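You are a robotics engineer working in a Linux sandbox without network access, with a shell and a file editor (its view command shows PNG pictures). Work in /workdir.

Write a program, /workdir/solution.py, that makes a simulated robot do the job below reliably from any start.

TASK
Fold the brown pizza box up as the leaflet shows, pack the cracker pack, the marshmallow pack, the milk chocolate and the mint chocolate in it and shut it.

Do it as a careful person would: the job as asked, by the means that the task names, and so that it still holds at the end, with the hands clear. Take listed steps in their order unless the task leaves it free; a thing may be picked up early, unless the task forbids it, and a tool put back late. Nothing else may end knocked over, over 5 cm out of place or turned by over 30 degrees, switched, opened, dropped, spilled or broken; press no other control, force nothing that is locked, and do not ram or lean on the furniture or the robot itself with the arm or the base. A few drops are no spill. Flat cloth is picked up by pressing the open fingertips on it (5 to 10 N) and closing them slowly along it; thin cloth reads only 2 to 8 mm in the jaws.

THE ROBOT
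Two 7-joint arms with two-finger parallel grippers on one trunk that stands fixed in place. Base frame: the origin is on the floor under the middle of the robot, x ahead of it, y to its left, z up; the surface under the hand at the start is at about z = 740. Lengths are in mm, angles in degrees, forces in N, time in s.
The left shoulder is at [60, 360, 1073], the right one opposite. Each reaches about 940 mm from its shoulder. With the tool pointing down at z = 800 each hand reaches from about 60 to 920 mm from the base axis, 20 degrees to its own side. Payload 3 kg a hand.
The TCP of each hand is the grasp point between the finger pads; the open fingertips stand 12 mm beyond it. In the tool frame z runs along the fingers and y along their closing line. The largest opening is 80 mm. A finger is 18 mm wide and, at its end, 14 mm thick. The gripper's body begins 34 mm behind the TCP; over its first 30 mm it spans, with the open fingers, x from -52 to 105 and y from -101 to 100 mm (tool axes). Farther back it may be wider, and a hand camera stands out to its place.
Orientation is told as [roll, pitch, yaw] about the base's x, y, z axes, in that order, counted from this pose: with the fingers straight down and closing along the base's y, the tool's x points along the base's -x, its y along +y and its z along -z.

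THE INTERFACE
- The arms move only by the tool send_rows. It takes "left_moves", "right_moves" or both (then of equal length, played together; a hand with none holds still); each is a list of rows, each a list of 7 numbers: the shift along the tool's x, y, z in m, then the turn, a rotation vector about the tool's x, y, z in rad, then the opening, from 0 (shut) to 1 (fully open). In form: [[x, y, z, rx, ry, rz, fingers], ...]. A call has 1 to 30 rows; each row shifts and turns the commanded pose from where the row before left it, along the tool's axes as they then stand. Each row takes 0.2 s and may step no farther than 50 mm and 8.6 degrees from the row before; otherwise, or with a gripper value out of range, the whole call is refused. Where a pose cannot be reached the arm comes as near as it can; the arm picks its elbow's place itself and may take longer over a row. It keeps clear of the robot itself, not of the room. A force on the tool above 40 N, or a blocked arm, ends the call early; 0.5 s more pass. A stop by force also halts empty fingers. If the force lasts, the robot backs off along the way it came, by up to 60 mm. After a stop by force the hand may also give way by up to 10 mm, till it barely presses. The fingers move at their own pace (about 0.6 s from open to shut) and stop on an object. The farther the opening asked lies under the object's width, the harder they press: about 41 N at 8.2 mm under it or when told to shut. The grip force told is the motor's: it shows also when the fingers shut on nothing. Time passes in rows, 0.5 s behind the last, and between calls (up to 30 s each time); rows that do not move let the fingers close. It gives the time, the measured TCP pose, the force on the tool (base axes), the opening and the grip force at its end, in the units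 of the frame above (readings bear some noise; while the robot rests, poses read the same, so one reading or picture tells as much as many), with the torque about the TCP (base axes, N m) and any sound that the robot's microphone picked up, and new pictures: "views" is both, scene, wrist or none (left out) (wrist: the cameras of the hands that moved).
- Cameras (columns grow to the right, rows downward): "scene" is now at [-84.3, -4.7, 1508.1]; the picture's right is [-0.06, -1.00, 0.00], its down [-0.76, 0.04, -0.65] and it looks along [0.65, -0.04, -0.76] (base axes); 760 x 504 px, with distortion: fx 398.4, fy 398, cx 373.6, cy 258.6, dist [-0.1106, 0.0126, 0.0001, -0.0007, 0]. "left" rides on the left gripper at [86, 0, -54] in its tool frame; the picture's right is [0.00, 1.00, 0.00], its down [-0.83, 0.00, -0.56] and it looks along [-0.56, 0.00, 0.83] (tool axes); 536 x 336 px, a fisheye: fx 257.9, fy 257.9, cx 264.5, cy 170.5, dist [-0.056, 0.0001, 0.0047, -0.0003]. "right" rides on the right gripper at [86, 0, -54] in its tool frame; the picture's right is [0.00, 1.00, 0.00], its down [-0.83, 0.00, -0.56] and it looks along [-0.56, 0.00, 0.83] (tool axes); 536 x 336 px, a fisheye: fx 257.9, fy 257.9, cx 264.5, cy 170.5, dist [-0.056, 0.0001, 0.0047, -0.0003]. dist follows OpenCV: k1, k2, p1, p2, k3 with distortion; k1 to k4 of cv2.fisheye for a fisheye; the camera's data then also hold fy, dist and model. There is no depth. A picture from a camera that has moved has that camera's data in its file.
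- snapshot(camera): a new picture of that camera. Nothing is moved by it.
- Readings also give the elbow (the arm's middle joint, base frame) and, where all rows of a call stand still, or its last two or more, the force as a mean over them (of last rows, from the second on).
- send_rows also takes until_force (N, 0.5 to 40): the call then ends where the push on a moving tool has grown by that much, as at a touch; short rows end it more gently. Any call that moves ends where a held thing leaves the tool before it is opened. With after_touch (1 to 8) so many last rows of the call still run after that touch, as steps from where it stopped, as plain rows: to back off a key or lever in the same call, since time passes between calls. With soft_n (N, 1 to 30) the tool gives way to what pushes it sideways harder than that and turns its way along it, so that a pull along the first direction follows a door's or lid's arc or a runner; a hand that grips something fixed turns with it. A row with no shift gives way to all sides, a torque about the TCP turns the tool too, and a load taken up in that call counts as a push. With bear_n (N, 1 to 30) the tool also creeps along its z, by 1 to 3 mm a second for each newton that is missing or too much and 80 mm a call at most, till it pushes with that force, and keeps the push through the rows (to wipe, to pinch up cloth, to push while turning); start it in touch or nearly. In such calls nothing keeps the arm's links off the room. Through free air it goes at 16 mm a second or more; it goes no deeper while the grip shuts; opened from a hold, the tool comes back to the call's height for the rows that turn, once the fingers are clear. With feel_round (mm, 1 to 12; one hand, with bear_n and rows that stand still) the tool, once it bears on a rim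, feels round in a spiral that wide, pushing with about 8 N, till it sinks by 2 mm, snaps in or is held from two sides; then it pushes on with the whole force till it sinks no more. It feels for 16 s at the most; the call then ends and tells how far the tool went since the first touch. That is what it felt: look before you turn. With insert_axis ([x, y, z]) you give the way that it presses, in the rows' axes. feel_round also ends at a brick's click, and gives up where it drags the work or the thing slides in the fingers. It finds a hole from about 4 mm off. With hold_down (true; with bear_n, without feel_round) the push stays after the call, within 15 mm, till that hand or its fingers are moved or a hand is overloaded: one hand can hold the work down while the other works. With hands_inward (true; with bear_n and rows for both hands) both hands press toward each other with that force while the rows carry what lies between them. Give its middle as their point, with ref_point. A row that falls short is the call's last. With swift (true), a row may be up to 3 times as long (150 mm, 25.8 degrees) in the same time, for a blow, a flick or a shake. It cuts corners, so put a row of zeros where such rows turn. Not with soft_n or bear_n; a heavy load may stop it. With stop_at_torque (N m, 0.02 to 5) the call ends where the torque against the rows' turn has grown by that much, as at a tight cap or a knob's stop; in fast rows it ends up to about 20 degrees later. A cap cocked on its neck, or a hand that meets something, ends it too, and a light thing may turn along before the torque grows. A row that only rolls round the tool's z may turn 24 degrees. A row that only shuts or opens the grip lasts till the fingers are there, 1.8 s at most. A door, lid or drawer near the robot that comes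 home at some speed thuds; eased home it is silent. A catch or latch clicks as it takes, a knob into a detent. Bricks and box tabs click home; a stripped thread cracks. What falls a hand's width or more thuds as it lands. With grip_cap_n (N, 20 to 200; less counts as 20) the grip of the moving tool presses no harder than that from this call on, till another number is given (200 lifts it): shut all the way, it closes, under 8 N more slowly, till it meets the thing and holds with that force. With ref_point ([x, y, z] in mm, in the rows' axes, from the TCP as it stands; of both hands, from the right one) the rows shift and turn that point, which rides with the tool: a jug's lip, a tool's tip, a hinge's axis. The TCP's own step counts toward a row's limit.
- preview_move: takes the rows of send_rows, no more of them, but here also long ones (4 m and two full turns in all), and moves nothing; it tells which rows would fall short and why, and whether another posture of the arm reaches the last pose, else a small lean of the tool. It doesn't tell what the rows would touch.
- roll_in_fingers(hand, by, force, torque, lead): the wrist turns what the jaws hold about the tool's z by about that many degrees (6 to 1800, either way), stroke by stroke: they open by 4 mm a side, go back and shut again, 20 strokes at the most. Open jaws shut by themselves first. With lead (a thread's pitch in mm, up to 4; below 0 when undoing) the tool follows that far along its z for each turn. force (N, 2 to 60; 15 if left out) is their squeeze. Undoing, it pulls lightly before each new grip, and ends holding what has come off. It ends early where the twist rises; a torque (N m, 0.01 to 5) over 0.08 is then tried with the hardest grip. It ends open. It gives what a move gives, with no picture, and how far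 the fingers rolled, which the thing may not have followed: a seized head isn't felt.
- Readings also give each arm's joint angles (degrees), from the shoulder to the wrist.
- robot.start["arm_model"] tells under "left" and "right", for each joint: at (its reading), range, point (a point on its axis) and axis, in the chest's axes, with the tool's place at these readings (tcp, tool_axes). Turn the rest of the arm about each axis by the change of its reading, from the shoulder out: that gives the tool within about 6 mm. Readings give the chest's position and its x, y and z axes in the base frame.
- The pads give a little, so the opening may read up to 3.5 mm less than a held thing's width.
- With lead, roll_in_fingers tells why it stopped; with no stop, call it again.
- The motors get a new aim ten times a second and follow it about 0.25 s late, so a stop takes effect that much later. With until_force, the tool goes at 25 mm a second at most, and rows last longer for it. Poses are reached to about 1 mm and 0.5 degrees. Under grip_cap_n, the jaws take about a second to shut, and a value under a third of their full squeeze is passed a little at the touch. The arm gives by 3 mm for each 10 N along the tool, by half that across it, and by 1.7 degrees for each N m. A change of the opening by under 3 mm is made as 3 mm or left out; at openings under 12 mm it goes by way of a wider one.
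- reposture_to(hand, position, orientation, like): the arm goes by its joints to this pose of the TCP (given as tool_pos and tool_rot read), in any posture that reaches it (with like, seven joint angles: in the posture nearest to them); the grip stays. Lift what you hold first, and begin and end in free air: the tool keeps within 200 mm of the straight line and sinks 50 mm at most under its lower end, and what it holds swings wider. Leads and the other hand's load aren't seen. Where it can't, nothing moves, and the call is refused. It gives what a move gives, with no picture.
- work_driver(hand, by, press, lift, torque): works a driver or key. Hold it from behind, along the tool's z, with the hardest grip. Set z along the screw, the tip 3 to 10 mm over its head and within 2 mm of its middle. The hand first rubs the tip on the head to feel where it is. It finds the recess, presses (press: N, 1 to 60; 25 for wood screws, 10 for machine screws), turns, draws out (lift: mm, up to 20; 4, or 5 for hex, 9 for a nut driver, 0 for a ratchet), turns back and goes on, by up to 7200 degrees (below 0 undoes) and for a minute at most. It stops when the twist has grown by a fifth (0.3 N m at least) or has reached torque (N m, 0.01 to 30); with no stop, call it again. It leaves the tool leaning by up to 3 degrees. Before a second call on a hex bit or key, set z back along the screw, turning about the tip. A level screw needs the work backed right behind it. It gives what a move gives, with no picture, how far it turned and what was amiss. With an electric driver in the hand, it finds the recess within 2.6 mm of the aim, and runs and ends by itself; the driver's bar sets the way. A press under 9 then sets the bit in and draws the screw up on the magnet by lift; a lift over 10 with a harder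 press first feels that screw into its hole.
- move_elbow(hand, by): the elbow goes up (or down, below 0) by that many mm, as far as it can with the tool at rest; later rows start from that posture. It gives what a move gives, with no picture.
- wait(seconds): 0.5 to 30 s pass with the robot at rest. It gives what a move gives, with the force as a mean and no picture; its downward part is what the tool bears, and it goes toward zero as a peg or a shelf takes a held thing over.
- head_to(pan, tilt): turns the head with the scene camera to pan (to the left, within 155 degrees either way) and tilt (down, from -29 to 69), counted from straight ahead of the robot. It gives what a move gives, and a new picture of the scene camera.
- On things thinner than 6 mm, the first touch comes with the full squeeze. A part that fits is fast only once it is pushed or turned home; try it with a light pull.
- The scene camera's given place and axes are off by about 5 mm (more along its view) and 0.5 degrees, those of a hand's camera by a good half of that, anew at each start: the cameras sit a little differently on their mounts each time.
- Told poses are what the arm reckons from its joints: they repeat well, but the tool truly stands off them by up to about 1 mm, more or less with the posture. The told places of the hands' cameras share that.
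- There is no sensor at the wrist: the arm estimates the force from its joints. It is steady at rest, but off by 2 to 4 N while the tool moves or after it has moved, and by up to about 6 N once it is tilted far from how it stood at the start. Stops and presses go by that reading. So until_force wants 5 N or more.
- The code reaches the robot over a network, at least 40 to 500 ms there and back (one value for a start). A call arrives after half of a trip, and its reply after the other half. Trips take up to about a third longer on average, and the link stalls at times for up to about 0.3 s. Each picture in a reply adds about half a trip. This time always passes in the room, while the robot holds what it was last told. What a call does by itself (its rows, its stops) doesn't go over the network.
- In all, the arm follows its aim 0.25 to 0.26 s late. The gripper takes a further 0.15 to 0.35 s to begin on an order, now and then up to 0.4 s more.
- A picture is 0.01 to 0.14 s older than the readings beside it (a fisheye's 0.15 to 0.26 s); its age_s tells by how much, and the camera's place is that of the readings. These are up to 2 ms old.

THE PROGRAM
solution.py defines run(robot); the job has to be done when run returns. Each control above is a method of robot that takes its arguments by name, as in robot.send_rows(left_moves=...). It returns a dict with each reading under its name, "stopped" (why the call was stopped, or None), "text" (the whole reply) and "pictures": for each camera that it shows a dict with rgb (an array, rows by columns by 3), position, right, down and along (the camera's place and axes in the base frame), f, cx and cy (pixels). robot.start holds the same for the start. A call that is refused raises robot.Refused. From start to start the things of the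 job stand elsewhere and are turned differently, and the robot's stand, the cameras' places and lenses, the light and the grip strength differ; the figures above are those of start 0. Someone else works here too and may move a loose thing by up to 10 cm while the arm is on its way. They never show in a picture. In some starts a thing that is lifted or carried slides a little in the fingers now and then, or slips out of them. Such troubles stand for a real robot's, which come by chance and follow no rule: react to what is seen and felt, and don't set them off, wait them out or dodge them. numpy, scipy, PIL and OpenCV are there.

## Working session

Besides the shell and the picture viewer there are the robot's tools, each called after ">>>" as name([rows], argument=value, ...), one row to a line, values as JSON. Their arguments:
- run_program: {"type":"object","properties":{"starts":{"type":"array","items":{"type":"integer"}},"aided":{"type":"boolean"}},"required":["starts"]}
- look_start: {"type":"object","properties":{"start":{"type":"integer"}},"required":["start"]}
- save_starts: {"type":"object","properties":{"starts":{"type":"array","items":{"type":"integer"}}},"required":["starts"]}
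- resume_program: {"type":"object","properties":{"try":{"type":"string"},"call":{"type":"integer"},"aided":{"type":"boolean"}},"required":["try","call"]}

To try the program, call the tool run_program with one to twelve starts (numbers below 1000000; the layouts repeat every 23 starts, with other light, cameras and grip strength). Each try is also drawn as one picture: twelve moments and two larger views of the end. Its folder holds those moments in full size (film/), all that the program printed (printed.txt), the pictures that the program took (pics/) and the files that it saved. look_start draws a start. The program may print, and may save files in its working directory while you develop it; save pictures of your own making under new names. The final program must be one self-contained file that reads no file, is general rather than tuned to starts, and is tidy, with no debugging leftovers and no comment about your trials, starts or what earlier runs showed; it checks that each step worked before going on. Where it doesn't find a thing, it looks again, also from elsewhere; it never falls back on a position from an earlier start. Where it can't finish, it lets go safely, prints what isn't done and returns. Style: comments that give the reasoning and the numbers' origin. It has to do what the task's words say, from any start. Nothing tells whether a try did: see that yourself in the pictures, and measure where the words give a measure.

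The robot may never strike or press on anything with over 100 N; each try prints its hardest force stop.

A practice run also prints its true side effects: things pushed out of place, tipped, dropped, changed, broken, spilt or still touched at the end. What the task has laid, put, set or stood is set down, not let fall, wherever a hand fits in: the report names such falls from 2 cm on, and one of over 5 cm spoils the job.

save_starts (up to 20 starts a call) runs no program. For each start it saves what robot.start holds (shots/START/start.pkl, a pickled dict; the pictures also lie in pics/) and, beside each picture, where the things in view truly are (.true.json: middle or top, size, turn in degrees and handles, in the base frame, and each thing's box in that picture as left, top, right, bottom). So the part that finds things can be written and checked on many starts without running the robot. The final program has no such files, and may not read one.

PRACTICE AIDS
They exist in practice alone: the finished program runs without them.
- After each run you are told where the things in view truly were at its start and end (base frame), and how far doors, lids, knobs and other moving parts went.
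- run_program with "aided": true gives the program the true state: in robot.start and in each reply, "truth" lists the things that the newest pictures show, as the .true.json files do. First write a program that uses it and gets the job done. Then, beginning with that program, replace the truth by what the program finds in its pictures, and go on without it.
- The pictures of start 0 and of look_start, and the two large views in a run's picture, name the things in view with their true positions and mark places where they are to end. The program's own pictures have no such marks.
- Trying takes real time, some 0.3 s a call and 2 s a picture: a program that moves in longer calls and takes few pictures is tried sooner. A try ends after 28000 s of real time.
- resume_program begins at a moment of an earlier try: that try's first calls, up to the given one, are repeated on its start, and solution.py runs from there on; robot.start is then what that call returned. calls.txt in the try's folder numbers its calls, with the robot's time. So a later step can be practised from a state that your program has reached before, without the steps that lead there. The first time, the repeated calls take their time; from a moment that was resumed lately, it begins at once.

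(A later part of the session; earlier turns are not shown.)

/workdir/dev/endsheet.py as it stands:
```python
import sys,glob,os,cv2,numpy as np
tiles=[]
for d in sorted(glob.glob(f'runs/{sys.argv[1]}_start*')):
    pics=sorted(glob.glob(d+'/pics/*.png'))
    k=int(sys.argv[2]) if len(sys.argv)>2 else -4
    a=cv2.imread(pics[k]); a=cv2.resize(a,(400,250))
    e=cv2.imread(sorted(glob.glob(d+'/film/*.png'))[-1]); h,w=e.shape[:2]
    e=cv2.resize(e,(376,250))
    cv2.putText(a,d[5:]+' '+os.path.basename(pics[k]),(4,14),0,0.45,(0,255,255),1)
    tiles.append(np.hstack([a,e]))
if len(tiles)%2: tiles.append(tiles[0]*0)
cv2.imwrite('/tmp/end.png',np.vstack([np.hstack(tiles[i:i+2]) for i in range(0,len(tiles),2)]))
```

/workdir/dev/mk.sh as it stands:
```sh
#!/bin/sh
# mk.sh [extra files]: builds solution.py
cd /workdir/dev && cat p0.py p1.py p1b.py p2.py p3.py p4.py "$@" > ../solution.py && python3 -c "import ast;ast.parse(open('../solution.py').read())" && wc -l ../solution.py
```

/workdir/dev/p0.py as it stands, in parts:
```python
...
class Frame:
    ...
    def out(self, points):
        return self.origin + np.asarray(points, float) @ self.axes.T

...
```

>>> run_program(starts=[209,219,204,217], aided=true)

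```text
start 209: the program ran to its end; ended at 985 s after 497 calls; force stops 0; side effects: none; picture: runs/075_start209/film.png
truly, at the start (base frame, mm): brown pizza box middle [535.0, -146.0, 741.0], turned -136.0 degrees; cracker pack middle [783.0, -79.0, 751.0], turned -4.0 degrees; brown pizza box inside top [536.0, -147.0, 743.0], turned -136.0 degrees; marshmallow pack middle [698.0, 6.0, 752.0], turned 29.0 degrees; milk chocolate middle [615.0, 118.0, 748.0], turned -40.0 degrees; mint chocolate middle [672.0, 251.0, 748.0], turned -32.0 degrees; brown pizza box right side middle [461.0, -218.0, 741.0], turned to 0.0 degrees (shut 90.0, open 0.0); brown pizza box left front ear middle [532.0, 5.0, 741.0], turned to -0.0 degrees (shut 90.0, open 0.0); brown pizza box front wall middle [459.0, -68.0, 741.0], turned to -0.0 degrees (shut 90.0, open 0.0); brown pizza box right front ear middle [384.0, -138.0, 741.0], turned to -0.0 degrees (shut 90.0, open 0.0); brown pizza box back wall middle [610.0, -223.0, 741.0], turned to -0.0 degrees (shut 90.0, open 0.0); brown pizza box right back ear middle [536.0, -295.0, 741.0], turned to 0.0 degrees (shut 90.0, open 0.0); brown pizza box wall top middle [440.0, -48.0, 741.0], turned to -0.0 degrees (shut 90.0, open 0.0); brown pizza box left side middle [609.0, -74.0, 741.0], turned to 0.0 degrees (shut 90.0, open 0.0); brown pizza box inner wall middle [422.0, -29.0, 741.0], turned to 0.0 degrees (shut 90.0, open 0.0); brown pizza box left back ear middle [684.0, -151.0, 741.0], turned to 0.0 degrees (shut 90.0, open 0.0)
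truly, at the end (base frame, mm): brown pizza box middle [442.0, -74.0, 741.0], turned -89.0 degrees; brown pizza box inside top [443.0, -74.0, 743.0], turned -89.0 degrees; brown pizza box right side middle [443.0, -153.0, 766.0], turned to 89.5 degrees (shut 90.0, open 0.0); brown pizza box right lid wing middle [447.0, -148.0, 768.0], turned to 91.4 degrees (shut 90.0, open 0.0); brown pizza box lid middle [449.0, -74.0, 787.0], turned to 94.4 degrees (shut 90.0, open 0.0); brown pizza box wall top middle [361.0, -75.0, 790.0], turned to 87.7 degrees (shut 90.0, open 0.0); brown pizza box back wall middle [527.0, -73.0, 766.0], turned to 87.5 degrees (shut 90.0, open 0.0); brown pizza box lid flap middle [369.0, -75.0, 765.0], turned to 85.3 degrees (shut 90.0, open 0.0); brown pizza box inner wall middle [364.0, -75.0, 766.0], turned to 91.5 degrees (shut 90.0, open 0.0); brown pizza box front wall middle [357.0, -75.0, 766.0], turned to 89.4 degrees (shut 90.0, open 0.0)
truly, parts that move: brown pizza box right side turns from 90 (shut) to 0 (open) degrees: 0 at the start, 0 to 140.9 on the way, 89.5 at the end; brown pizza box left front ear turns from 90 (shut) to 0 (open) degrees: -0 at the start, -9.9 to 148.6 on the way, 89.6 at the end; brown pizza box front wall turns from 90 (shut) to 0 (open) degrees: -0 at the start, -0 to 91.3 on the way, 89.4 at the end; brown pizza box right front ear turns from 90 (shut) to 0 (open) degrees: -0 at the start, -9.8 to 146.9 on the way, 89.6 at the end; brown pizza box back wall turns from 90 (shut) to 0 (open) degrees: -0 at the start, -1.1 to 90.5 on the way, 87.5 at the end; brown pizza box right back ear turns from 90 (shut) to 0 (open) degrees: 0 at the start, -10.1 to 148.1 on the way, 89.6 at the end; brown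 pizza box wall top turns from 90 (shut) to 0 (open) degrees: -0 at the start, -0 to 98.1 on the way, 87.7 at the end; brown pizza box left side turns from 90 (shut) to 0 (open) degrees: 0 at the start, 0 to 140.9 on the way, 89.5 at the end
survey 13 t22; set_out 152 t289; fold_sides 182 t372; fold_ears 216 t446; 248 ['press_tabs'] stopped in row 4 (left hand): the held thing left the tool; 
fold_front 264 t553; fold_wings 298 t634; fold_flap 335 t709; pack 402 t850; shut 493 t972; The box is folded, packed and shut.
let_go 495 t977;

start 219: the program ran to its end; ended at 820 s after 458 calls; force stops 1, the hardest at 41 N; side effects: none; picture: runs/075_start219/film.png
truly, at the start (base frame, mm): brown pizza box middle [554.0, -113.0, 741.0], turned -139.0 degrees; cracker pack middle [813.0, -21.0, 751.0], turned -138.0 degrees; brown pizza box inside top [555.0, -115.0, 743.0], turned -139.0 degrees; marshmallow pack middle [694.0, 20.0, 752.0], turned -173.0 degrees; milk chocolate middle [639.0, 167.0, 748.0], turned -98.0 degrees; mint chocolate middle [547.0, 111.0, 748.0], turned -155.0 degrees; brown pizza box right side middle [476.0, -181.0, 741.0], turned to 0.0 degrees (shut 90.0, open 0.0); brown pizza box right back ear middle [547.0, -262.0, 741.0], turned to 0.0 degrees (shut 90.0, open 0.0); brown pizza box back wall middle [625.0, -195.0, 741.0], turned to -0.0 degrees (shut 90.0, open 0.0); brown pizza box right front ear middle [404.0, -98.0, 741.0], turned to -0.0 degrees (shut 90.0, open 0.0); brown pizza box left front ear middle [559.0, 37.0, 741.0], turned to -0.0 degrees (shut 90.0, open 0.0); brown pizza box right lid wing middle [624.0, -336.0, 741.0], turned to 0.0 degrees (shut 90.0, open 0.0); brown pizza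 box front wall middle [483.0, -32.0, 741.0], turned to -0.0 degrees (shut 90.0, open 0.0); brown pizza box lid middle [692.0, -273.0, 741.0], turned to 0.0 degrees (shut 90.0, open 0.0); brown pizza box left side middle [632.0, -46.0, 741.0], turned to 0.0 degrees (shut 90.0, open 0.0); brown pizza box left back ear middle [702.0, -127.0, 741.0], turned to 0.0 degrees (shut 90.0, open 0.0)
truly, at the end (base frame, mm): brown pizza box inside top [439.0, -75.0, 743.0], turned -89.0 degrees; brown pizza box right lid wing middle [443.0, -150.0, 769.0], turned to 88.2 degrees (shut 90.0, open 0.0); brown pizza box right side middle [438.0, -154.0, 766.0], turned to 89.4 degrees (shut 90.0, open 0.0); brown pizza box lid middle [444.0, -75.0, 788.0], turned to 93.6 degrees (shut 90.0, open 0.0); brown pizza box wall top middle [356.0, -76.0, 790.0], turned to 87.4 degrees (shut 90.0, open 0.0); brown pizza box back wall middle [522.0, -73.0, 766.0], turned to 87.4 degrees (shut 90.0, open 0.0); brown pizza box lid flap middle [364.0, -76.0, 767.0], turned to 86.0 degrees (shut 90.0, open 0.0); brown pizza box inner wall middle [360.0, -76.0, 766.0], turned to 91.7 degrees (shut 90.0, open 0.0); brown pizza box front wall middle [353.0, -76.0, 766.0], turned to 89.4 degrees (shut 90.0, open 0.0); leaflet middle [862.0, -431.0, 873.0], turned -135.0 degrees
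truly, parts that move: brown pizza box right side turns from 90 (shut) to 0 (open) degrees: 0 at the start, 0 to 139.9 on the way, 89.4 at the end; brown pizza box right back ear turns from 90 (shut) to 0 (open) degrees: 0 at the start, -7.8 to 148.2 on the way, 89.5 at the end; brown pizza box back wall turns from 90 (shut) to 0 (open) degrees: -0 at the start, -1.1 to 90.5 on the way, 87.4 at the end; brown pizza box right front ear turns from 90 (shut) to 0 (open) degrees: -0 at the start, -7.5 to 148.3 on the way, 89.6 at the end; brown pizza box left front ear turns from 90 (shut) to 0 (open) degrees: -0 at the start, -7.6 to 148.4 on the way, 89.6 at the end; brown pizza box right lid wing turns from 90 (shut) to 0 (open) degrees: 0 at the start, 0 to 154.4 on the way, 88.2 at the end; brown pizza box front wall turns from 90 (shut) to 0 (open) degrees: -0 at the start, -0 to 91.2 on the way, 89.4 at the end; brown pizza box lid turns from 90 (shut) to 0 (open) degrees: 0 at the start, -1.1 to 93.6 on the way, 93.6 at the end
survey 13 t20; set_out 111 t188; fold_sides 143 t267; fold_ears 177 t335; 204 ['roll_in'] stopped in row 4 (left hand): the held thing left the tool; 
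fold_front 228 t439; 251 ['push_over'] stopped in row 7 (left hand): the force on the tool passed i
fold_wings 265 t514; fold_flap 301 t580; pack 368 t710; shut 454 t808; The box is folded, packed and shut.
let_go 456 t812;

start 204: the program ran to its end; ended at 738 s after 435 calls; force stops 0; side effects: none; picture: runs/075_start204/film.png
truly, at the start (base frame, mm): brown pizza box middle [515.0, -88.0, 741.0], turned -141.0 degrees; cracker pack middle [881.0, 86.0, 751.0], turned 104.0 degrees; brown pizza box inside top [516.0, -89.0, 743.0], turned -141.0 degrees; marshmallow pack middle [684.0, 112.0, 752.0], turned -2.0 degrees; milk chocolate middle [775.0, -106.0, 748.0], turned 131.0 degrees; mint chocolate middle [630.0, 191.0, 748.0], turned -158.0 degrees; brown pizza box back wall middle [582.0, -172.0, 741.0], turned to -0.0 degrees (shut 90.0, open 0.0); brown pizza box right back ear middle [501.0, -236.0, 741.0], turned to 0.0 degrees (shut 90.0, open 0.0); brown pizza box lid middle [647.0, -253.0, 741.0], turned to 0.0 degrees (shut 90.0, open 0.0); brown pizza box right lid wing middle [576.0, -313.0, 741.0], turned to 0.0 degrees (shut 90.0, open 0.0); brown pizza box right side middle [434.0, -152.0, 741.0], turned to 0.0 degrees (shut 90.0, open 0.0); brown pizza box left back ear middle [662.0, -108.0, 741.0], turned to 0.0 degrees (shut 90.0, open 0.0); brown pizza box left front ear middle [526.0, 62.0, 741.0], turned to -0.0 degrees (shut 90.0, open 0.0); brown pizza box left lid wing middle [721.0, -197.0, 741.0], turned to 0.0 degrees (shut 90.0, open 0.0); brown pizza box lid flap middle [708.0, -330.0, 741.0], turned to 0.0 degrees (shut 90.0, open 0.0); brown pizza box left side middle [595.0, -23.0, 741.0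], turned to 0.0 degrees (shut 90.0, open 0.0)
truly, at the end (base frame, mm): brown pizza box inside top [439.0, -80.0, 743.0], turned -90.0 degrees; brown pizza box right lid wing middle [442.0, -155.0, 770.0], turned to 88.5 degrees (shut 90.0, open 0.0); brown pizza box right side middle [438.0, -160.0, 766.0], turned to 89.3 degrees (shut 90.0, open 0.0); brown pizza box lid middle [445.0, -80.0, 789.0], turned to 93.0 degrees (shut 90.0, open 0.0); brown pizza box wall top middle [357.0, -80.0, 790.0], turned to 87.9 degrees (shut 90.0, open 0.0); brown pizza box back wall middle [523.0, -81.0, 766.0], turned to 87.4 degrees (shut 90.0, open 0.0); brown pizza box lid flap middle [365.0, -80.0, 769.0], turned to 86.6 degrees (shut 90.0, open 0.0); brown pizza box inner wall middle [361.0, -80.0, 766.0], turned to 91.3 degrees (shut 90.0, open 0.0); brown pizza box front wall middle [353.0, -80.0, 766.0], turned to 89.4 degrees (shut 90.0, open 0.0)
truly, parts that move: brown pizza box back wall turns from 90 (shut) to 0 (open) degrees: -0 at the start, -1.2 to 90.5 on the way, 87.4 at the end; brown pizza box right back ear turns from 90 (shut) to 0 (open) degrees: 0 at the start, -9.7 to 147.7 on the way, 89.4 at the end; brown pizza box lid turns from 90 (shut) to 0 (open) degrees: 0 at the start, -1.2 to 93 on the way, 93 at the end; brown pizza box right lid wing turns from 90 (shut) to 0 (open) degrees: 0 at the start, 0 to 155.7 on the way, 88.5 at the end; brown pizza box right side turns from 90 (shut) to 0 (open) degrees: 0 at the start, 0 to 140.7 on the way, 89.3 at the end; brown pizza box left back ear turns from 90 (shut) to 0 (open) degrees: 0 at the start, -7.7 to 147.9 on the way, 89.4 at the end; brown pizza box left front ear turns from 90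 (shut) to 0 (open) degrees: -0 at the start, -7.4 to 147.7 on the way, 89.6 at the end; brown pizza box left lid wing turns from 90 (shut) to 0 (open) degrees: 0 at the start, 0 to 154.1 on the way, 88 at the end
survey 13 t20; set_out 89 t143; fold_sides 120 t220; fold_ears 154 t286; 181 ['roll_in'] stopped in row 3 (left hand): the held thing left the tool; 
187 ['press_tabs'] stopped in row 4 (left hand): the held thing left the tool; 
fold_front 203 t381; fold_wings 240 t452; fold_flap 278 t518; pack 345 t638; shut 431 t727; The box is folded, packed and shut.
let_go 433 t731;

start 217: the program ran to its end; ended at 698 s after 416 calls; force stops 0; side effects: none; picture: runs/075_start217/film.png
truly, at the start (base frame, mm): brown pizza box middle [507.0, -164.0, 741.0], turned -113.0 degrees; cracker pack middle [822.0, 71.0, 751.0], turned 51.0 degrees; brown pizza box inside top [509.0, -164.0, 743.0], turned -113.0 degrees; marshmallow pack middle [701.0, 135.0, 752.0], turned -178.0 degrees; milk chocolate middle [547.0, 24.0, 748.0], turned -66.0 degrees; mint chocolate middle [528.0, 121.0, 748.0], turned -133.0 degrees; brown pizza box back wall middle [607.0, -206.0, 741.0], turned to -0.0 degrees (shut 90.0, open 0.0); brown pizza box right back ear middle [566.0, -300.0, 741.0], turned to 0.0 degrees (shut 90.0, open 0.0); brown pizza box right lid wing middle [668.0, -332.0, 741.0], turned to 0.0 degrees (shut 90.0, open 0.0); brown pizza box lid middle [702.0, -245.0, 741.0], turned to 0.0 degrees (shut 90.0, open 0.0); brown pizza box right side middle [467.0, -259.0, 741.0], turned to 0.0 degrees (shut 90.0, open 0.0); brown pizza box left back ear middle [646.0, -110.0, 741.0], turned to 0.0 degrees (shut 90.0, open 0.0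); brown pizza box left lid wing middle [741.0, -161.0, 741.0], turned to 0.0 degrees (shut 90.0, open 0.0); brown pizza box left side middle [547.0, -68.0, 741.0], turned to -0.0 degrees (shut 90.0, open 0.0); brown pizza box lid flap middle [792.0, -284.0, 741.0], turned to 0.0 degrees (shut 90.0, open 0.0); brown pizza box front wall middle [407.0, -122.0, 741.0], turned to -0.0 degrees (shut 90.0, open 0.0)
truly, at the end (base frame, mm): brown pizza box inside top [446.0, -120.0, 743.0], turned -89.0 degrees; brown pizza box right lid wing middle [450.0, -195.0, 769.0], turned to 88.7 degrees (shut 90.0, open 0.0); brown pizza box right side middle [445.0, -199.0, 766.0], turned to 89.4 degrees (shut 90.0, open 0.0); brown pizza box lid middle [452.0, -120.0, 788.0], turned to 93.6 degrees (shut 90.0, open 0.0); brown pizza box wall top middle [364.0, -121.0, 790.0], turned to 85.3 degrees (shut 90.0, open 0.0); brown pizza box back wall middle [530.0, -119.0, 766.0], turned to 87.4 degrees (shut 90.0, open 0.0); brown pizza box lid flap middle [372.0, -121.0, 767.0], turned to 86.1 degrees (shut 90.0, open 0.0); brown pizza box inner wall middle [367.0, -121.0, 766.0], turned to 93.8 degrees (shut 90.0, open 0.0); brown pizza box front wall middle [360.0, -121.0, 766.0], turned to 89.4 degrees (shut 90.0, open 0.0); brown pizza box left lid wing middle [448.0, -45.0, 769.0], turned to 87.7 degrees (shut 90.0, open 0.0)
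truly, parts that move: brown pizza box back wall turns from 90 (shut) to 0 (open) degrees: -0 at the start, -1.1 to 90.5 on the way, 87.4 at the end; brown pizza box right back ear turns from 90 (shut) to 0 (open) degrees: 0 at the start, -5.7 to 148 on the way, 89.5 at the end; brown pizza box right lid wing turns from 90 (shut) to 0 (open) degrees: 0 at the start, 0 to 156.3 on the way, 88.7 at the end; brown pizza box lid turns from 90 (shut) to 0 (open) degrees: 0 at the start, -1.1 to 93.6 on the way, 93.6 at the end; brown pizza box right side turns from 90 (shut) to 0 (open) degrees: 0 at the start, 0 to 138.4 on the way, 89.4 at the end; brown pizza box left back ear turns from 90 (shut) to 0 (open) degrees: 0 at the start, -6.8 to 148.5 on the way, 89.5 at the end; brown pizza box left lid wing turns from 90 (shut) to 0 (open) degrees: 0 at the start, 0 to 153.5 on the way, 87.7 at the end; brown pizza box left side turns from 90 (shut) to 0 (open) degrees: -0 at the start, -0 to 139.3 on the way, 89.4 at the end
survey 13 t18; set_out 64 t104; fold_sides 97 t181; fold_ears 131 t246; 163 ['press_tabs'] stopped in row 4 (left hand): the held thing left the tool; 
fold_front 179 t338; fold_wings 216 t408; fold_flap 252 t471; 306 reposture_to REFUSED it found no way there; nothing moved
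pack 326 t597; shut 412 t687; The box is folded, packed and shut.
let_go 414 t691;
```

```bash
cd /workdir; cat > /tmp/lid.py <<'E'
import sys,re,glob,ast
for d in sorted(glob.glob(f'runs/{sys.argv[1]}_start*')):
    print('==',d)
    f=False; out=[]
    for l in open(d+'/log.txt'):
        if '>> lower_lid' in l: f=True; out.append('LOWER')
        if '>> tuck_flap' in l: out.append('\n   TUCK')
        if f and l.strip().startswith('true {'):
            a=ast.literal_eval(l[l.index('{'):l.index('}')+1])
            out.append(f"{a.get('bw','-')}/{a.get('l','-')}/{a.get('lf','-')}")
    print(*out)
E
python3 /tmp/lid.py 075; python3 /tmp/lid.py 071; python3 dev/endsheet.py 075 -4
```

```text
== runs/075_start204
LOWER -/-/49 -/-/49 -/2/49 -/6/48 -/8/48 -/9/48 -/16/48 -/31/48 -/45/48 -/48/48 -/48/48 -/58/48 
   TUCK 90/58/48 90/58/48 90/60/48 90/59/48 89/65/60 86/74/82 86/76/98 86/79/102 86/81/100 87/82/99 86/83/91 87/93/87 87/93/87 87/93/87
== runs/075_start209
LOWER -/-/50 -/-/50 -/-/50 -/5/50 -/7/50 -/9/50 -/17/50 -/31/50 -/45/50 -/48/50 -/48/50 -/58/50 
   TUCK 90/58/50 90/58/50 90/60/49 90/60/49 90/65/59 87/73/79 86/77/95 86/80/99 86/82/98 87/83/94 87/84/91 88/94/85 88/94/85 88/94/85
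== runs/075_start217
LOWER -/-/50 -/-/50 -/-/50 -/6/50 -/7/49 -/8/49 -/17/49 -/31/49 -/45/49 -/48/49 -/48/49 -/58/49 
   TUCK 90/58/49 90/58/49 90/59/49 90/59/49 89/64/62 87/72/82 86/76/98 86/79/102 86/81/101 88/81/100 86/83/91 87/94/86 87/94/86 87/94/86
== runs/075_start219
LOWER -/-/51 -/-/51 -/-/51 -/6/51 -/7/51 -/9/51 -/17/51 -/31/51 -/45/51 -/48/51 -/48/51 -/58/50 
   TUCK 90/58/50 90/58/50 90/59/50 90/59/50 89/65/59 87/72/81 86/76/98 86/79/102 87/81/101 88/81/100 86/83/91 87/94/86 87/94/86 87/94/86
== runs/071_start200
LOWER -/-/50 -/-/50 -/-/50 -/6/50 -/7/50 -/9/50 -/16/50 -/30/49 -/45/49 -/48/49 -/48/49 -/58/49 
   TUCK 90/58/49 90/58/49 90/59/49 90/59/49 88/66/60 85/75/82 86/76/98 86/79/103 86/81/101 87/82/100 86/83/91 87/94/86 87/94/86 87/94/86
== runs/071_start204
LOWER -/-/50 -/-/50 -/-/51 -/6/50 -/7/50 -/9/50 -/17/50 -/31/50 -/45/50 -/48/50 -/48/50 -/58/50 
   TUCK 90/58/50 90/58/50 90/60/50 90/59/50 89/65/61 87/72/83 86/76/97 86/79/101 87/81/101 88/81/100 86/83/91 88/94/86 88/94/86 88/94/86
== runs/071_start209
LOWER -/-/50 -/-/50 -/-/40 -/13/14 -/22/-3 -/27/-14 -/31/-22 -/34/-25 -/46/-5 -/48/-5 -/48/-5 -/58/-5 
   TUCK 90/58/-5 90/58/-5 84/69/-31 85/73/-38 86/81/-58 87/90/-78 87/93/-91 88/94/-93 88/94/-84 88/94/-82 87/84/-46 87/94/-54 85/73/-48 67/59/-47 LOWER -/-/-40 -/-/-40 -/57/-40 -/58/-44 -/62/-45 -/60/-43 -/59/-43 -/59/-44 LOWER -/58/-39 -/58/-39 -/-/-39 -/58/-39 -/60/-39 -/62/-39 -/61/-40 -/61/-44 -/60/-47
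== runs/071_start217
LOWER -/-/50 -/-/50 -/2/50 -/6/50 -/7/50 -/8/50 -/16/50 -/30/50 -/45/50 -/47/50 -/48/50 -/57/50 
   TUCK 90/57/50 90/57/50 90/59/50 90/59/50 89/64/62 87/72/84 85/76/99 86/79/103 86/81/101 87/82/101 86/83/91 87/93/87 87/93/87 87/93/87
```

View /tmp/end.png

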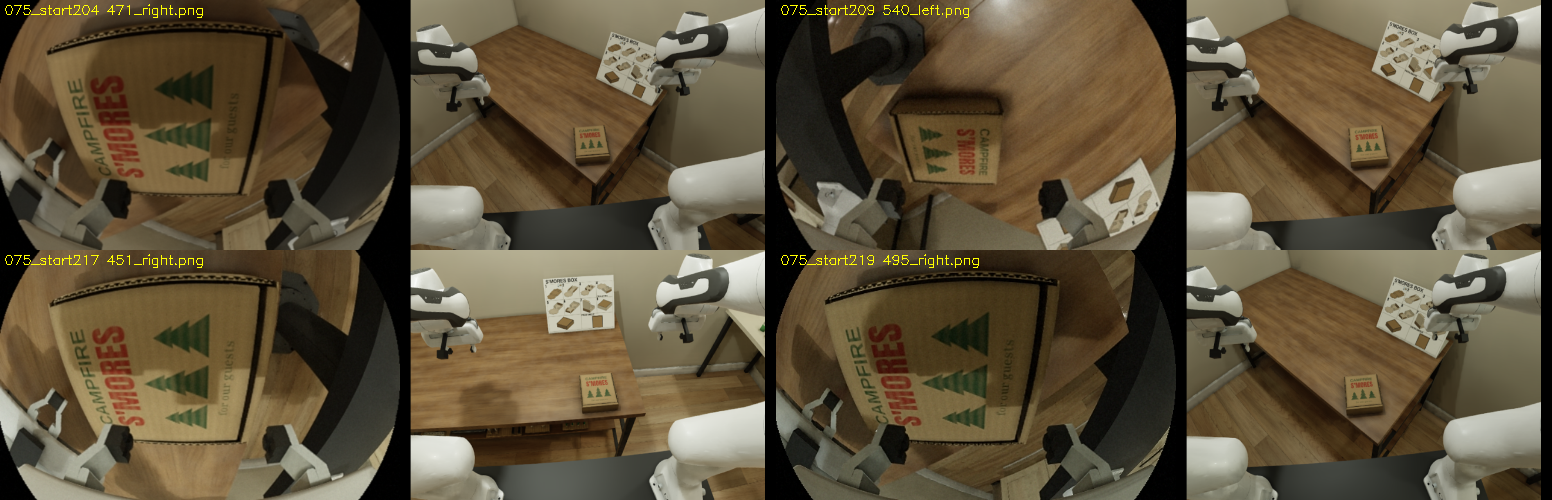

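```bash
cd /workdir; dev/mk.sh; cp solution.py dev/final_076.py; grep -n -i -E "truth|debug|open\(|pickle|start [0-9]|trial|practice|earlier run|TODO" solution.py; python3 -m pyflakes solution.py 2>&1 | head; awk 'length>135' solution.py | wc -l
```

```text
1927 ../solution.py
python3.13: No module named pyflakes
0
```

>>> run_program(starts=[220,221,222,223,224,225,226,227,228,229,230,231])

```text
start 220: the program ran to its end; ended at 803 s after 361 calls; force stops 0; side effects: none; picture: runs/076_start220/film.png
truly, at the start (base frame, mm): brown pizza box middle [542.0, -115.0, 741.0], turned -142.0 degrees; cracker pack middle [821.0, -51.0, 751.0], turned -45.0 degrees; brown pizza box inside top [543.0, -116.0, 743.0], turned -142.0 degrees; marshmallow pack middle [721.0, 11.0, 752.0], turned -46.0 degrees; milk chocolate middle [679.0, 158.0, 748.0], turned -72.0 degrees; mint chocolate middle [565.0, 131.0, 748.0], turned -14.0 degrees; brown pizza box right back ear middle [528.0, -263.0, 741.0], turned to 0.0 degrees (shut 90.0, open 0.0); brown pizza box right side middle [461.0, -179.0, 741.0], turned to 0.0 degrees (shut 90.0, open 0.0); brown pizza box back wall middle [609.0, -200.0, 741.0], turned to -0.0 degrees (shut 90.0, open 0.0); brown pizza box right lid wing middle [602.0, -340.0, 741.0], turned to 0.0 degrees (shut 90.0, open 0.0); brown pizza box lid middle [673.0, -280.0, 741.0], turned to 0.0 degrees (shut 90.0, open 0.0); brown pizza box left front ear middle [555.0, 35.0, 741.0], turned to -0.0 degrees (shut 90.0, open 0.0); brown pizza box right front ear middle [393.0, -92.0, 741.0], turned to -0.0 degrees (shut 90.0, open 0.0); brown pizza box left back ear middle [690.0, -135.0, 741.0], turned to 0.0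 degrees (shut 90.0, open 0.0); brown pizza box front wall middle [475.0, -30.0, 741.0], turned to -0.0 degrees (shut 90.0, open 0.0); brown pizza box left side middle [623.0, -51.0, 741.0], turned to 0.0 degrees (shut 90.0, open 0.0)
truly, at the end (base frame, mm): brown pizza box inside top [431.0, -77.0, 743.0], turned -90.0 degrees; brown pizza box right lid wing middle [433.0, -152.0, 771.0], turned to 88.1 degrees (shut 90.0, open 0.0); brown pizza box right side middle [429.0, -156.0, 766.0], turned to 89.2 degrees (shut 90.0, open 0.0); brown pizza box lid middle [437.0, -77.0, 790.0], turned to 92.6 degrees (shut 90.0, open 0.0); brown pizza box back wall middle [515.0, -77.0, 766.0], turned to 87.3 degrees (shut 90.0, open 0.0); brown pizza box wall top middle [348.0, -76.0, 790.0], turned to 87.8 degrees (shut 90.0, open 0.0); brown pizza box lid flap middle [357.0, -76.0, 770.0], turned to 87.0 degrees (shut 90.0, open 0.0); brown pizza box inner wall middle [352.0, -76.0, 766.0], turned to 91.3 degrees (shut 90.0, open 0.0); brown pizza box front wall middle [345.0, -76.0, 766.0], turned to 89.4 degrees (shut 90.0, open 0.0)
truly, parts that move: brown pizza box right back ear turns from 90 (shut) to 0 (open) degrees: 0 at the start, -10.2 to 148.3 on the way, 89.4 at the end; brown pizza box right side turns from 90 (shut) to 0 (open) degrees: 0 at the start, 0 to 141 on the way, 89.2 at the end; brown pizza box back wall turns from 90 (shut) to 0 (open) degrees: -0 at the start, -1.2 to 90.5 on the way, 87.3 at the end; brown pizza box right lid wing turns from 90 (shut) to 0 (open) degrees: 0 at the start, 0 to 152.8 on the way, 88.1 at the end; brown pizza box lid turns from 90 (shut) to 0 (open) degrees: 0 at the start, -1.2 to 92.6 on the way, 92.6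 at the end; brown pizza box left front ear turns from 90 (shut) to 0 (open) degrees: -0 at the start, -7.1 to 148.2 on the way, 89.6 at the end; brown pizza box right front ear turns from 90 (shut) to 0 (open) degrees: -0 at the start, -9.9 to 148.2 on the way, 89.6 at the end; brown pizza box left back ear turns from 90 (shut) to 0 (open) degrees: 0 at the start, -7.4 to 148.4 on the way, 89.4 at the end
The box is folded, packed and shut.

start 221: the program ran to its end; ended at 751 s after 396 calls; force stops 0; side effects: none; picture: runs/076_start221/film.png
truly, at the start (base frame, mm): brown pizza box middle [569.0, -70.0, 741.0], turned -130.0 degrees; cracker pack middle [890.0, -42.0, 751.0], turned -56.0 degrees; brown pizza box inside top [571.0, -71.0, 743.0], turned -130.0 degrees; marshmallow pack middle [777.0, 57.0, 752.0], turned 53.0 degrees; milk chocolate middle [828.0, 152.0, 748.0], turned 162.0 degrees; mint chocolate middle [763.0, 221.0, 748.0], turned -29.0 degrees; brown pizza box right back ear middle [585.0, -218.0, 741.0], turned to 0.0 degrees (shut 90.0, open 0.0); brown pizza box back wall middle [652.0, -140.0, 741.0], turned to -0.0 degrees (shut 90.0, open 0.0); brown pizza box right lid wing middle [672.0, -280.0, 741.0], turned to 0.0 degrees (shut 90.0, open 0.0); brown pizza box right side middle [503.0, -149.0, 741.0], turned to 0.0 degrees (shut 90.0, open 0.0); brown pizza box lid middle [730.0, -207.0, 741.0], turned to 0.0 degrees (shut 90.0, open 0.0); brown pizza box left front ear middle [552.0, 79.0, 741.0], turned to -0.0 degrees (shut 90.0, open 0.0); brown pizza box inner wall middle [446.0, 35.0, 741.0], turned to -0.0 degrees (shut 90.0, open 0.0); brown pizza box left back ear middle [718.0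, -62.0, 741.0], turned to 0.0 degrees (shut 90.0, open 0.0); brown pizza box wall top middle [466.0, 18.0, 741.0], turned to -0.0 degrees (shut 90.0, open 0.0); brown pizza box left lid wing middle [793.0, -138.0, 741.0], turned to 0.0 degrees (shut 90.0, open 0.0)
truly, at the end (base frame, mm): brown pizza box inside top [482.0, -108.0, 743.0], turned -89.0 degrees; brown pizza box right side middle [481.0, -187.0, 766.0], turned to 89.4 degrees (shut 90.0, open 0.0); brown pizza box right lid wing middle [486.0, -183.0, 769.0], turned to 88.5 degrees (shut 90.0, open 0.0); brown pizza box lid middle [487.0, -107.0, 787.0], turned to 94.0 degrees (shut 90.0, open 0.0); brown pizza box wall top middle [399.0, -109.0, 790.0], turned to 86.8 degrees (shut 90.0, open 0.0); brown pizza box lid flap middle [408.0, -109.0, 766.0], turned to 85.7 degrees (shut 90.0, open 0.0); brown pizza box inner wall middle [403.0, -109.0, 766.0], turned to 92.3 degrees (shut 90.0, open 0.0); brown pizza box front wall middle [396.0, -109.0, 766.0], turned to 89.4 degrees (shut 90.0, open 0.0); brown pizza box back wall middle [565.0, -106.0, 766.0], turned to 87.5 degrees (shut 90.0, open 0.0)
truly, parts that move: brown pizza box right back ear turns from 90 (shut) to 0 (open) degrees: 0 at the start, -7.1 to 147.9 on the way, 89.5 at the end; brown pizza box back wall turns from 90 (shut) to 0 (open) degrees: -0 at the start, -1.2 to 90.5 on the way, 87.5 at the end; brown pizza box right lid wing turns from 90 (shut) to 0 (open) degrees: 0 at the start, 0 to 155.5 on the way, 88.5 at the end; brown pizza box right side turns from 90 (shut) to 0 (open) degrees: 0 at the start, 0 to 139.5 on the way, 89.4 at the end; brown pizza box lid turns from 90 (shut) to 0 (open) degrees: 0 at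 the start, -1.1 to 94 on the way, 94 at the end; brown pizza box left front ear turns from 90 (shut) to 0 (open) degrees: -0 at the start, -7.6 to 148 on the way, 89.6 at the end; brown pizza box inner wall turns from 90 (shut) to 0 (open) degrees: -0 at the start, -0.1 to 108.8 on the way, 92.3 at the end; brown pizza box left back ear turns from 90 (shut) to 0 (open) degrees: 0 at the start, -7.9 to 147.7 on the way, 89.5 at the end
The box is folded, packed and shut.

start 222: the program ran to its end; ended at 850 s after 424 calls; force stops 0; side effects: none; picture: runs/076_start222/film.png
truly, at the start (base frame, mm): brown pizza box middle [518.0, -94.0, 741.0], turned -110.0 degrees; cracker pack middle [852.0, 61.0, 751.0], turned 169.0 degrees; brown pizza box inside top [520.0, -95.0, 743.0], turned -110.0 degrees; marshmallow pack middle [705.0, 227.0, 752.0], turned -7.0 degrees; milk chocolate middle [610.0, 123.0, 748.0], turned -18.0 degrees; mint chocolate middle [694.0, 71.0, 748.0], turned 69.0 degrees; brown pizza box right side middle [483.0, -191.0, 741.0], turned to 0.0 degrees (shut 90.0, open 0.0); brown pizza box right back ear middle [584.0, -228.0, 741.0], turned to 0.0 degrees (shut 90.0, open 0.0); brown pizza box back wall middle [620.0, -131.0, 741.0], turned to -0.0 degrees (shut 90.0, open 0.0); brown pizza box right front ear middle [379.0, -154.0, 741.0], turned to -0.0 degrees (shut 90.0, open 0.0); brown pizza box front wall middle [416.0, -57.0, 741.0], turned to -0.0 degrees (shut 90.0, open 0.0); brown pizza box wall top middle [391.0, -48.0, 741.0], turned to -0.0 degrees (shut 90.0, open 0.0); brown pizza box left side middle [553.0, 3.0, 741.0], turned to 0.0 degrees (shut 90.0, open 0.0); brown pizza box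 right lid wing middle [688.0, -255.0, 741.0], turned to 0.0 degrees (shut 90.0, open 0.0); brown pizza box left front ear middle [450.0, 40.0, 741.0], turned to -0.0 degrees (shut 90.0, open 0.0); brown pizza box left back ear middle [654.0, -35.0, 741.0], turned to 0.0 degrees (shut 90.0, open 0.0)
truly, at the end (base frame, mm): brown pizza box middle [460.0, -91.0, 741.0], turned -90.0 degrees; brown pizza box inside top [462.0, -91.0, 743.0], turned -90.0 degrees; brown pizza box right lid wing middle [465.0, -166.0, 769.0], turned to 88.4 degrees (shut 90.0, open 0.0); brown pizza box right side middle [461.0, -171.0, 766.0], turned to 89.4 degrees (shut 90.0, open 0.0); brown pizza box lid middle [468.0, -91.0, 788.0], turned to 93.6 degrees (shut 90.0, open 0.0); brown pizza box wall top middle [379.0, -92.0, 790.0], turned to 88.0 degrees (shut 90.0, open 0.0); brown pizza box lid flap middle [388.0, -92.0, 767.0], turned to 86.1 degrees (shut 90.0, open 0.0); brown pizza box back wall middle [546.0, -91.0, 766.0], turned to 87.4 degrees (shut 90.0, open 0.0); brown pizza box inner wall middle [383.0, -92.0, 766.0], turned to 91.2 degrees (shut 90.0, open 0.0); brown pizza box front wall middle [376.0, -92.0, 766.0], turned to 89.4 degrees (shut 90.0, open 0.0)
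truly, parts that move: brown pizza box right side turns from 90 (shut) to 0 (open) degrees: 0 at the start, 0 to 141 on the way, 89.4 at the end; brown pizza box right back ear turns from 90 (shut) to 0 (open) degrees: 0 at the start, -10.3 to 148.3 on the way, 89.5 at the end; brown pizza box back wall turns from 90 (shut) to 0 (open) degrees: -0 at the start, -1.1 to 90.5 on the way, 87.4 at the end; brown pizza box right front ear turns from 90 (shut) to 0 (open) degrees: -0 at the start, -10 to 148.4 on the way, 89.6 at the end; brown pizza box front wall turns from 90 (shut) to 0 (open) degrees: -0 at the start, -0 to 91.3 on the way, 89.4 at the end; brown pizza box wall top turns from 90 (shut) to 0 (open) degrees: -0 at the start, -0 to 98.4 on the way, 88 at the end; brown pizza box left side turns from 90 (shut) to 0 (open) degrees: 0 at the start, 0 to 140.6 on the way, 89.4 at the end; brown pizza box right lid wing turns from 90 (shut) to 0 (open) degrees: 0 at the start, 0 to 154.7 on the way, 88.4 at the end
The cracker pack slipped out.
The milk chocolate slipped out.
The box is folded, packed and shut.

start 223: the program ran to its end; ended at 705 s after 380 calls; force stops 0; side effects: none; picture: runs/076_start223/film.png
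truly, at the start (base frame, mm): brown pizza box middle [544.0, -37.0, 741.0], turned -138.0 degrees; cracker pack middle [735.0, 48.0, 751.0], turned -152.0 degrees; brown pizza box inside top [545.0, -39.0, 743.0], turned -138.0 degrees; marshmallow pack middle [882.0, 154.0, 752.0], turned 81.0 degrees; milk chocolate middle [528.0, 164.0, 748.0], turned 49.0 degrees; mint chocolate middle [675.0, 189.0, 748.0], turned 170.0 degrees; brown pizza box left front ear middle [546.0, 113.0, 741.0], turned to -0.0 degrees (shut 90.0, open 0.0); brown pizza box inner wall middle [435.0, 83.0, 741.0], turned to -0.0 degrees (shut 90.0, open 0.0); brown pizza box wall top middle [453.0, 63.0, 741.0], turned to -0.0 degrees (shut 90.0, open 0.0); brown pizza box back wall middle [617.0, -117.0, 741.0], turned to -0.0 degrees (shut 90.0, open 0.0); brown pizza box lid middle [687.0, -193.0, 741.0], turned to 0.0 degrees (shut 90.0, open 0.0); brown pizza box right lid wing middle [620.0, -258.0, 741.0], turned to 0.0 degrees (shut 90.0, open 0.0); brown pizza box right back ear middle [541.0, -186.0, 741.0], turned to 0.0 degrees (shut 90.0, open 0.0); brown pizza box front wall middle [471.0, 43.0, 741.0], turned to -0.0 degrees (shut 90.0, open 0.0); brown pizza box left lid wing middle [758.0, -133.0, 741.0], turned to 0.0 degrees (shut 90.0, open 0.0); brown pizza box left back ear middle [693.0, -47.0, 741.0], turned to 0.0 degrees (shut 90.0, open 0.0)
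truly, at the end (base frame, mm): brown pizza box inside top [456.0, -93.0, 743.0], turned -89.0 degrees; brown pizza box right lid wing middle [460.0, -169.0, 770.0], turned to 88.0 degrees (shut 90.0, open 0.0); brown pizza box right side middle [455.0, -173.0, 766.0], turned to 89.3 degrees (shut 90.0, open 0.0); brown pizza box lid middle [462.0, -93.0, 789.0], turned to 93.2 degrees (shut 90.0, open 0.0); brown pizza box wall top middle [373.0, -94.0, 790.0], turned to 87.7 degrees (shut 90.0, open 0.0); brown pizza box back wall middle [540.0, -93.0, 766.0], turned to 87.4 degrees (shut 90.0, open 0.0); brown pizza box lid flap middle [382.0, -94.0, 768.0], turned to 86.4 degrees (shut 90.0, open 0.0); brown pizza box inner wall middle [377.0, -94.0, 766.0], turned to 91.4 degrees (shut 90.0, open 0.0); brown pizza box front wall middle [370.0, -94.0, 766.0], turned to 89.4 degrees (shut 90.0, open 0.0)
truly, parts that move: brown pizza box left front ear turns from 90 (shut) to 0 (open) degrees: -0 at the start, -6.7 to 147.6 on the way, 89.6 at the end; brown pizza box inner wall turns from 90 (shut) to 0 (open) degrees: -0 at the start, -0 to 103.4 on the way, 91.4 at the end; brown pizza box wall top turns from 90 (shut) to 0 (open) degrees: -0 at the start, -0 to 98 on the way, 87.7 at the end; brown pizza box back wall turns from 90 (shut) to 0 (open) degrees: -0 at the start, -1.2 to 90.5 on the way, 87.4 at the end; brown pizza box lid turns from 90 (shut) to 0 (open) degrees: 0 at the start, -1.1 to 93.2 on the way, 93.2 at the end; brown pizza box right lid wing turns from 90 (shut) to 0 (open) degrees: 0 at the start, 0 to 154.1 on the way, 88 at the end; brown pizza box right back ear turns from 90 (shut) to 0 (open) degrees: 0 at the start, -5.9 to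 147.5 on the way, 89.5 at the end; brown pizza box front wall turns from 90 (shut) to 0 (open) degrees: -0 at the start, -0 to 91.4 on the way, 89.4 at the end
The box is folded, packed and shut.

start 224: the program ran to its end; ended at 818 s after 379 calls; force stops 1, the hardest at 40 N; side effects: none; picture: runs/076_start224/film.png
truly, at the start (base frame, mm): brown pizza box middle [447.0, -141.0, 741.0], turned -92.0 degrees; cracker pack middle [753.0, 64.0, 751.0], turned 23.0 degrees; brown pizza box inside top [449.0, -141.0, 743.0], turned -92.0 degrees; marshmallow pack middle [484.0, 157.0, 752.0], turned -56.0 degrees; milk chocolate middle [607.0, 43.0, 748.0], turned -151.0 degrees; mint chocolate middle [442.0, 52.0, 748.0], turned -12.0 degrees; brown pizza box left back ear middle [559.0, -43.0, 741.0], turned to 0.0 degrees (shut 90.0, open 0.0); brown pizza box right back ear middle [550.0, -248.0, 741.0], turned to 0.0 degrees (shut 90.0, open 0.0); brown pizza box left side middle [451.0, -38.0, 741.0], turned to 0.0 degrees (shut 90.0, open 0.0); brown pizza box right lid wing middle [657.0, -243.0, 741.0], turned to 0.0 degrees (shut 90.0, open 0.0); brown pizza box right side middle [443.0, -244.0, 741.0], turned to 0.0 degrees (shut 90.0, open 0.0); brown pizza box left lid wing middle [665.0, -57.0, 741.0], turned to 0.0 degrees (shut 90.0, open 0.0); brown pizza box back wall middle [555.0, -145.0, 741.0], turned to -0.0 degrees (shut 90.0, open 0.0); brown pizza box left front ear middle [342.0, -33.0, 741.0], turned to -0.0 degrees (shut 90.0, open 0.0); brown pizza box lid middle [658.0, -150.0, 741.0], turned to 0.0 degrees (shut 90.0, open 0.0); brown pizza box right front ear middle [333.0, -239.0, 741.0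], turned to -0.0 degrees (shut 90.0, open 0.0)
truly, at the end (base frame, mm): brown pizza box inside top [447.0, -120.0, 743.0], turned -89.0 degrees; brown pizza box right lid wing middle [451.0, -195.0, 769.0], turned to 89.4 degrees (shut 90.0, open 0.0); brown pizza box right side middle [446.0, -199.0, 766.0], turned to 89.5 degrees (shut 90.0, open 0.0); brown pizza box lid middle [453.0, -120.0, 787.0], turned to 94.0 degrees (shut 90.0, open 0.0); brown pizza box wall top middle [365.0, -121.0, 790.0], turned to 86.6 degrees (shut 90.0, open 0.0); brown pizza box back wall middle [531.0, -119.0, 766.0], turned to 87.5 degrees (shut 90.0, open 0.0); brown pizza box lid flap middle [373.0, -121.0, 766.0], turned to 85.6 degrees (shut 90.0, open 0.0); brown pizza box inner wall middle [368.0, -121.0, 766.0], turned to 92.6 degrees (shut 90.0, open 0.0); brown pizza box front wall middle [361.0, -121.0, 766.0], turned to 89.4 degrees (shut 90.0, open 0.0); brown pizza box left lid wing middle [449.0, -45.0, 769.0], turned to 88.4 degrees (shut 90.0, open 0.0)
truly, parts that move: brown pizza box left back ear turns from 90 (shut) to 0 (open) degrees: 0 at the start, -7.2 to 148 on the way, 89.5 at the end; brown pizza box right back ear turns from 90 (shut) to 0 (open) degrees: 0 at the start, -10.9 to 148.5 on the way, 89.5 at the end; brown pizza box left side turns from 90 (shut) to 0 (open) degrees: 0 at the start, 0 to 139.6 on the way, 89.5 at the end; brown pizza box right lid wing turns from 90 (shut) to 0 (open) degrees: 0 at the start, 0 to 155.8 on the way, 89.4 at the end; brown pizza box right side turns from 90 (shut) to 0 (open) degrees: 0 at the start, 0 to 141.3 on the way, 89.5 at the end; brown pizza box left lid wing turns from 90 (shut)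 to 0 (open) degrees: 0 at the start, 0 to 153.6 on the way, 88.4 at the end; brown pizza box back wall turns from 90 (shut) to 0 (open) degrees: -0 at the start, -1.2 to 90.5 on the way, 87.5 at the end; brown pizza box left front ear turns from 90 (shut) to 0 (open) degrees: -0 at the start, -7 to 148.2 on the way, 89.6 at the end
The box is folded, packed and shut.

start 225: the program ran to its end; ended at 842 s after 418 calls; force stops 0; side effects: none; picture: runs/076_start225/film.png
truly, at the start (base frame, mm): brown pizza box middle [520.0, -98.0, 741.0], turned -119.0 degrees; cracker pack middle [846.0, -132.0, 751.0], turned 85.0 degrees; brown pizza box inside top [522.0, -99.0, 743.0], turned -119.0 degrees; marshmallow pack middle [788.0, 67.0, 752.0], turned 109.0 degrees; milk chocolate middle [681.0, 112.0, 748.0], turned -134.0 degrees; mint chocolate middle [764.0, 191.0, 748.0], turned 143.0 degrees; brown pizza box right side middle [470.0, -188.0, 741.0], turned to 0.0 degrees (shut 90.0, open 0.0); brown pizza box right back ear middle [564.0, -240.0, 741.0], turned to 0.0 degrees (shut 90.0, open 0.0); brown pizza box back wall middle [615.0, -151.0, 741.0], turned to -0.0 degrees (shut 90.0, open 0.0); brown pizza box right front ear middle [374.0, -134.0, 741.0], turned to -0.0 degrees (shut 90.0, open 0.0); brown pizza box right lid wing middle [662.0, -284.0, 741.0], turned to 0.0 degrees (shut 90.0, open 0.0); brown pizza box front wall middle [426.0, -45.0, 741.0], turned to -0.0 degrees (shut 90.0, open 0.0); brown pizza box lid middle [705.0, -201.0, 741.0], turned to 0.0 degrees (shut 90.0, open 0.0); brown pizza box wall top middle [402.0, -32.0, 741.0], turned to -0.0 degrees (shut 90.0, open 0.0); brown pizza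 box left side middle [571.0, -8.0, 741.0], turned to 0.0 degrees (shut 90.0, open 0.0); brown pizza box left back ear middle [664.0, -61.0, 741.0], turned to 0.0 degrees (shut 90.0, open 0.0)
truly, at the end (base frame, mm): brown pizza box inside top [467.0, -119.0, 743.0], turned -89.0 degrees; brown pizza box right lid wing middle [471.0, -194.0, 770.0], turned to 88.1 degrees (shut 90.0, open 0.0); brown pizza box right side middle [467.0, -198.0, 766.0], turned to 89.3 degrees (shut 90.0, open 0.0); brown pizza box lid middle [473.0, -119.0, 789.0], turned to 93.3 degrees (shut 90.0, open 0.0); brown pizza box wall top middle [385.0, -121.0, 790.0], turned to 87.7 degrees (shut 90.0, open 0.0); brown pizza box lid flap middle [393.0, -121.0, 768.0], turned to 86.4 degrees (shut 90.0, open 0.0); brown pizza box inner wall middle [388.0, -121.0, 766.0], turned to 91.4 degrees (shut 90.0, open 0.0); brown pizza box front wall middle [381.0, -121.0, 766.0], turned to 89.4 degrees (shut 90.0, open 0.0); brown pizza box back wall middle [551.0, -117.0, 766.0], turned to 87.4 degrees (shut 90.0, open 0.0); brown pizza box left lid wing middle [468.0, -44.0, 770.0], turned to 87.8 degrees (shut 90.0, open 0.0)
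truly, parts that move: brown pizza box right side turns from 90 (shut) to 0 (open) degrees: 0 at the start, 0 to 140.4 on the way, 89.3 at the end; brown pizza box right back ear turns from 90 (shut) to 0 (open) degrees: 0 at the start, -9 to 147.8 on the way, 89.5 at the end; brown pizza box back wall turns from 90 (shut) to 0 (open) degrees: -0 at the start, -1.2 to 90.5 on the way, 87.4 at the end; brown pizza box right front ear turns from 90 (shut) to 0 (open) degrees: -0 at the start, -8.7 to 147.9 on the way, 89.6 at the end; brown pizza box right lid wing turns from 90 (shut) to 0 (open) degrees: 0 at the start, 0 to 152.9 on the way, 88.1 at the end; brown pizza box front wall turns from 90 (shut) to 0 (open) degrees: -0 at the start, -0 to 91.3 on the way, 89.4 at the end; brown pizza box lid turns from 90 (shut) to 0 (open) degrees: 0 at the start, -1.1 to 93.3 on the way, 93.3 at the end; brown pizza box wall top turns from 90 (shut) to 0 (open) degrees: -0 at the start, -0 to 98.1 on the way, 87.7 at the end
The milk chocolate slipped out.
The box is folded, packed and shut.

start 226: the program ran to its end; ended at 12 s after 10 calls; force stops 0; side effects: none; picture: runs/076_start226/film.png
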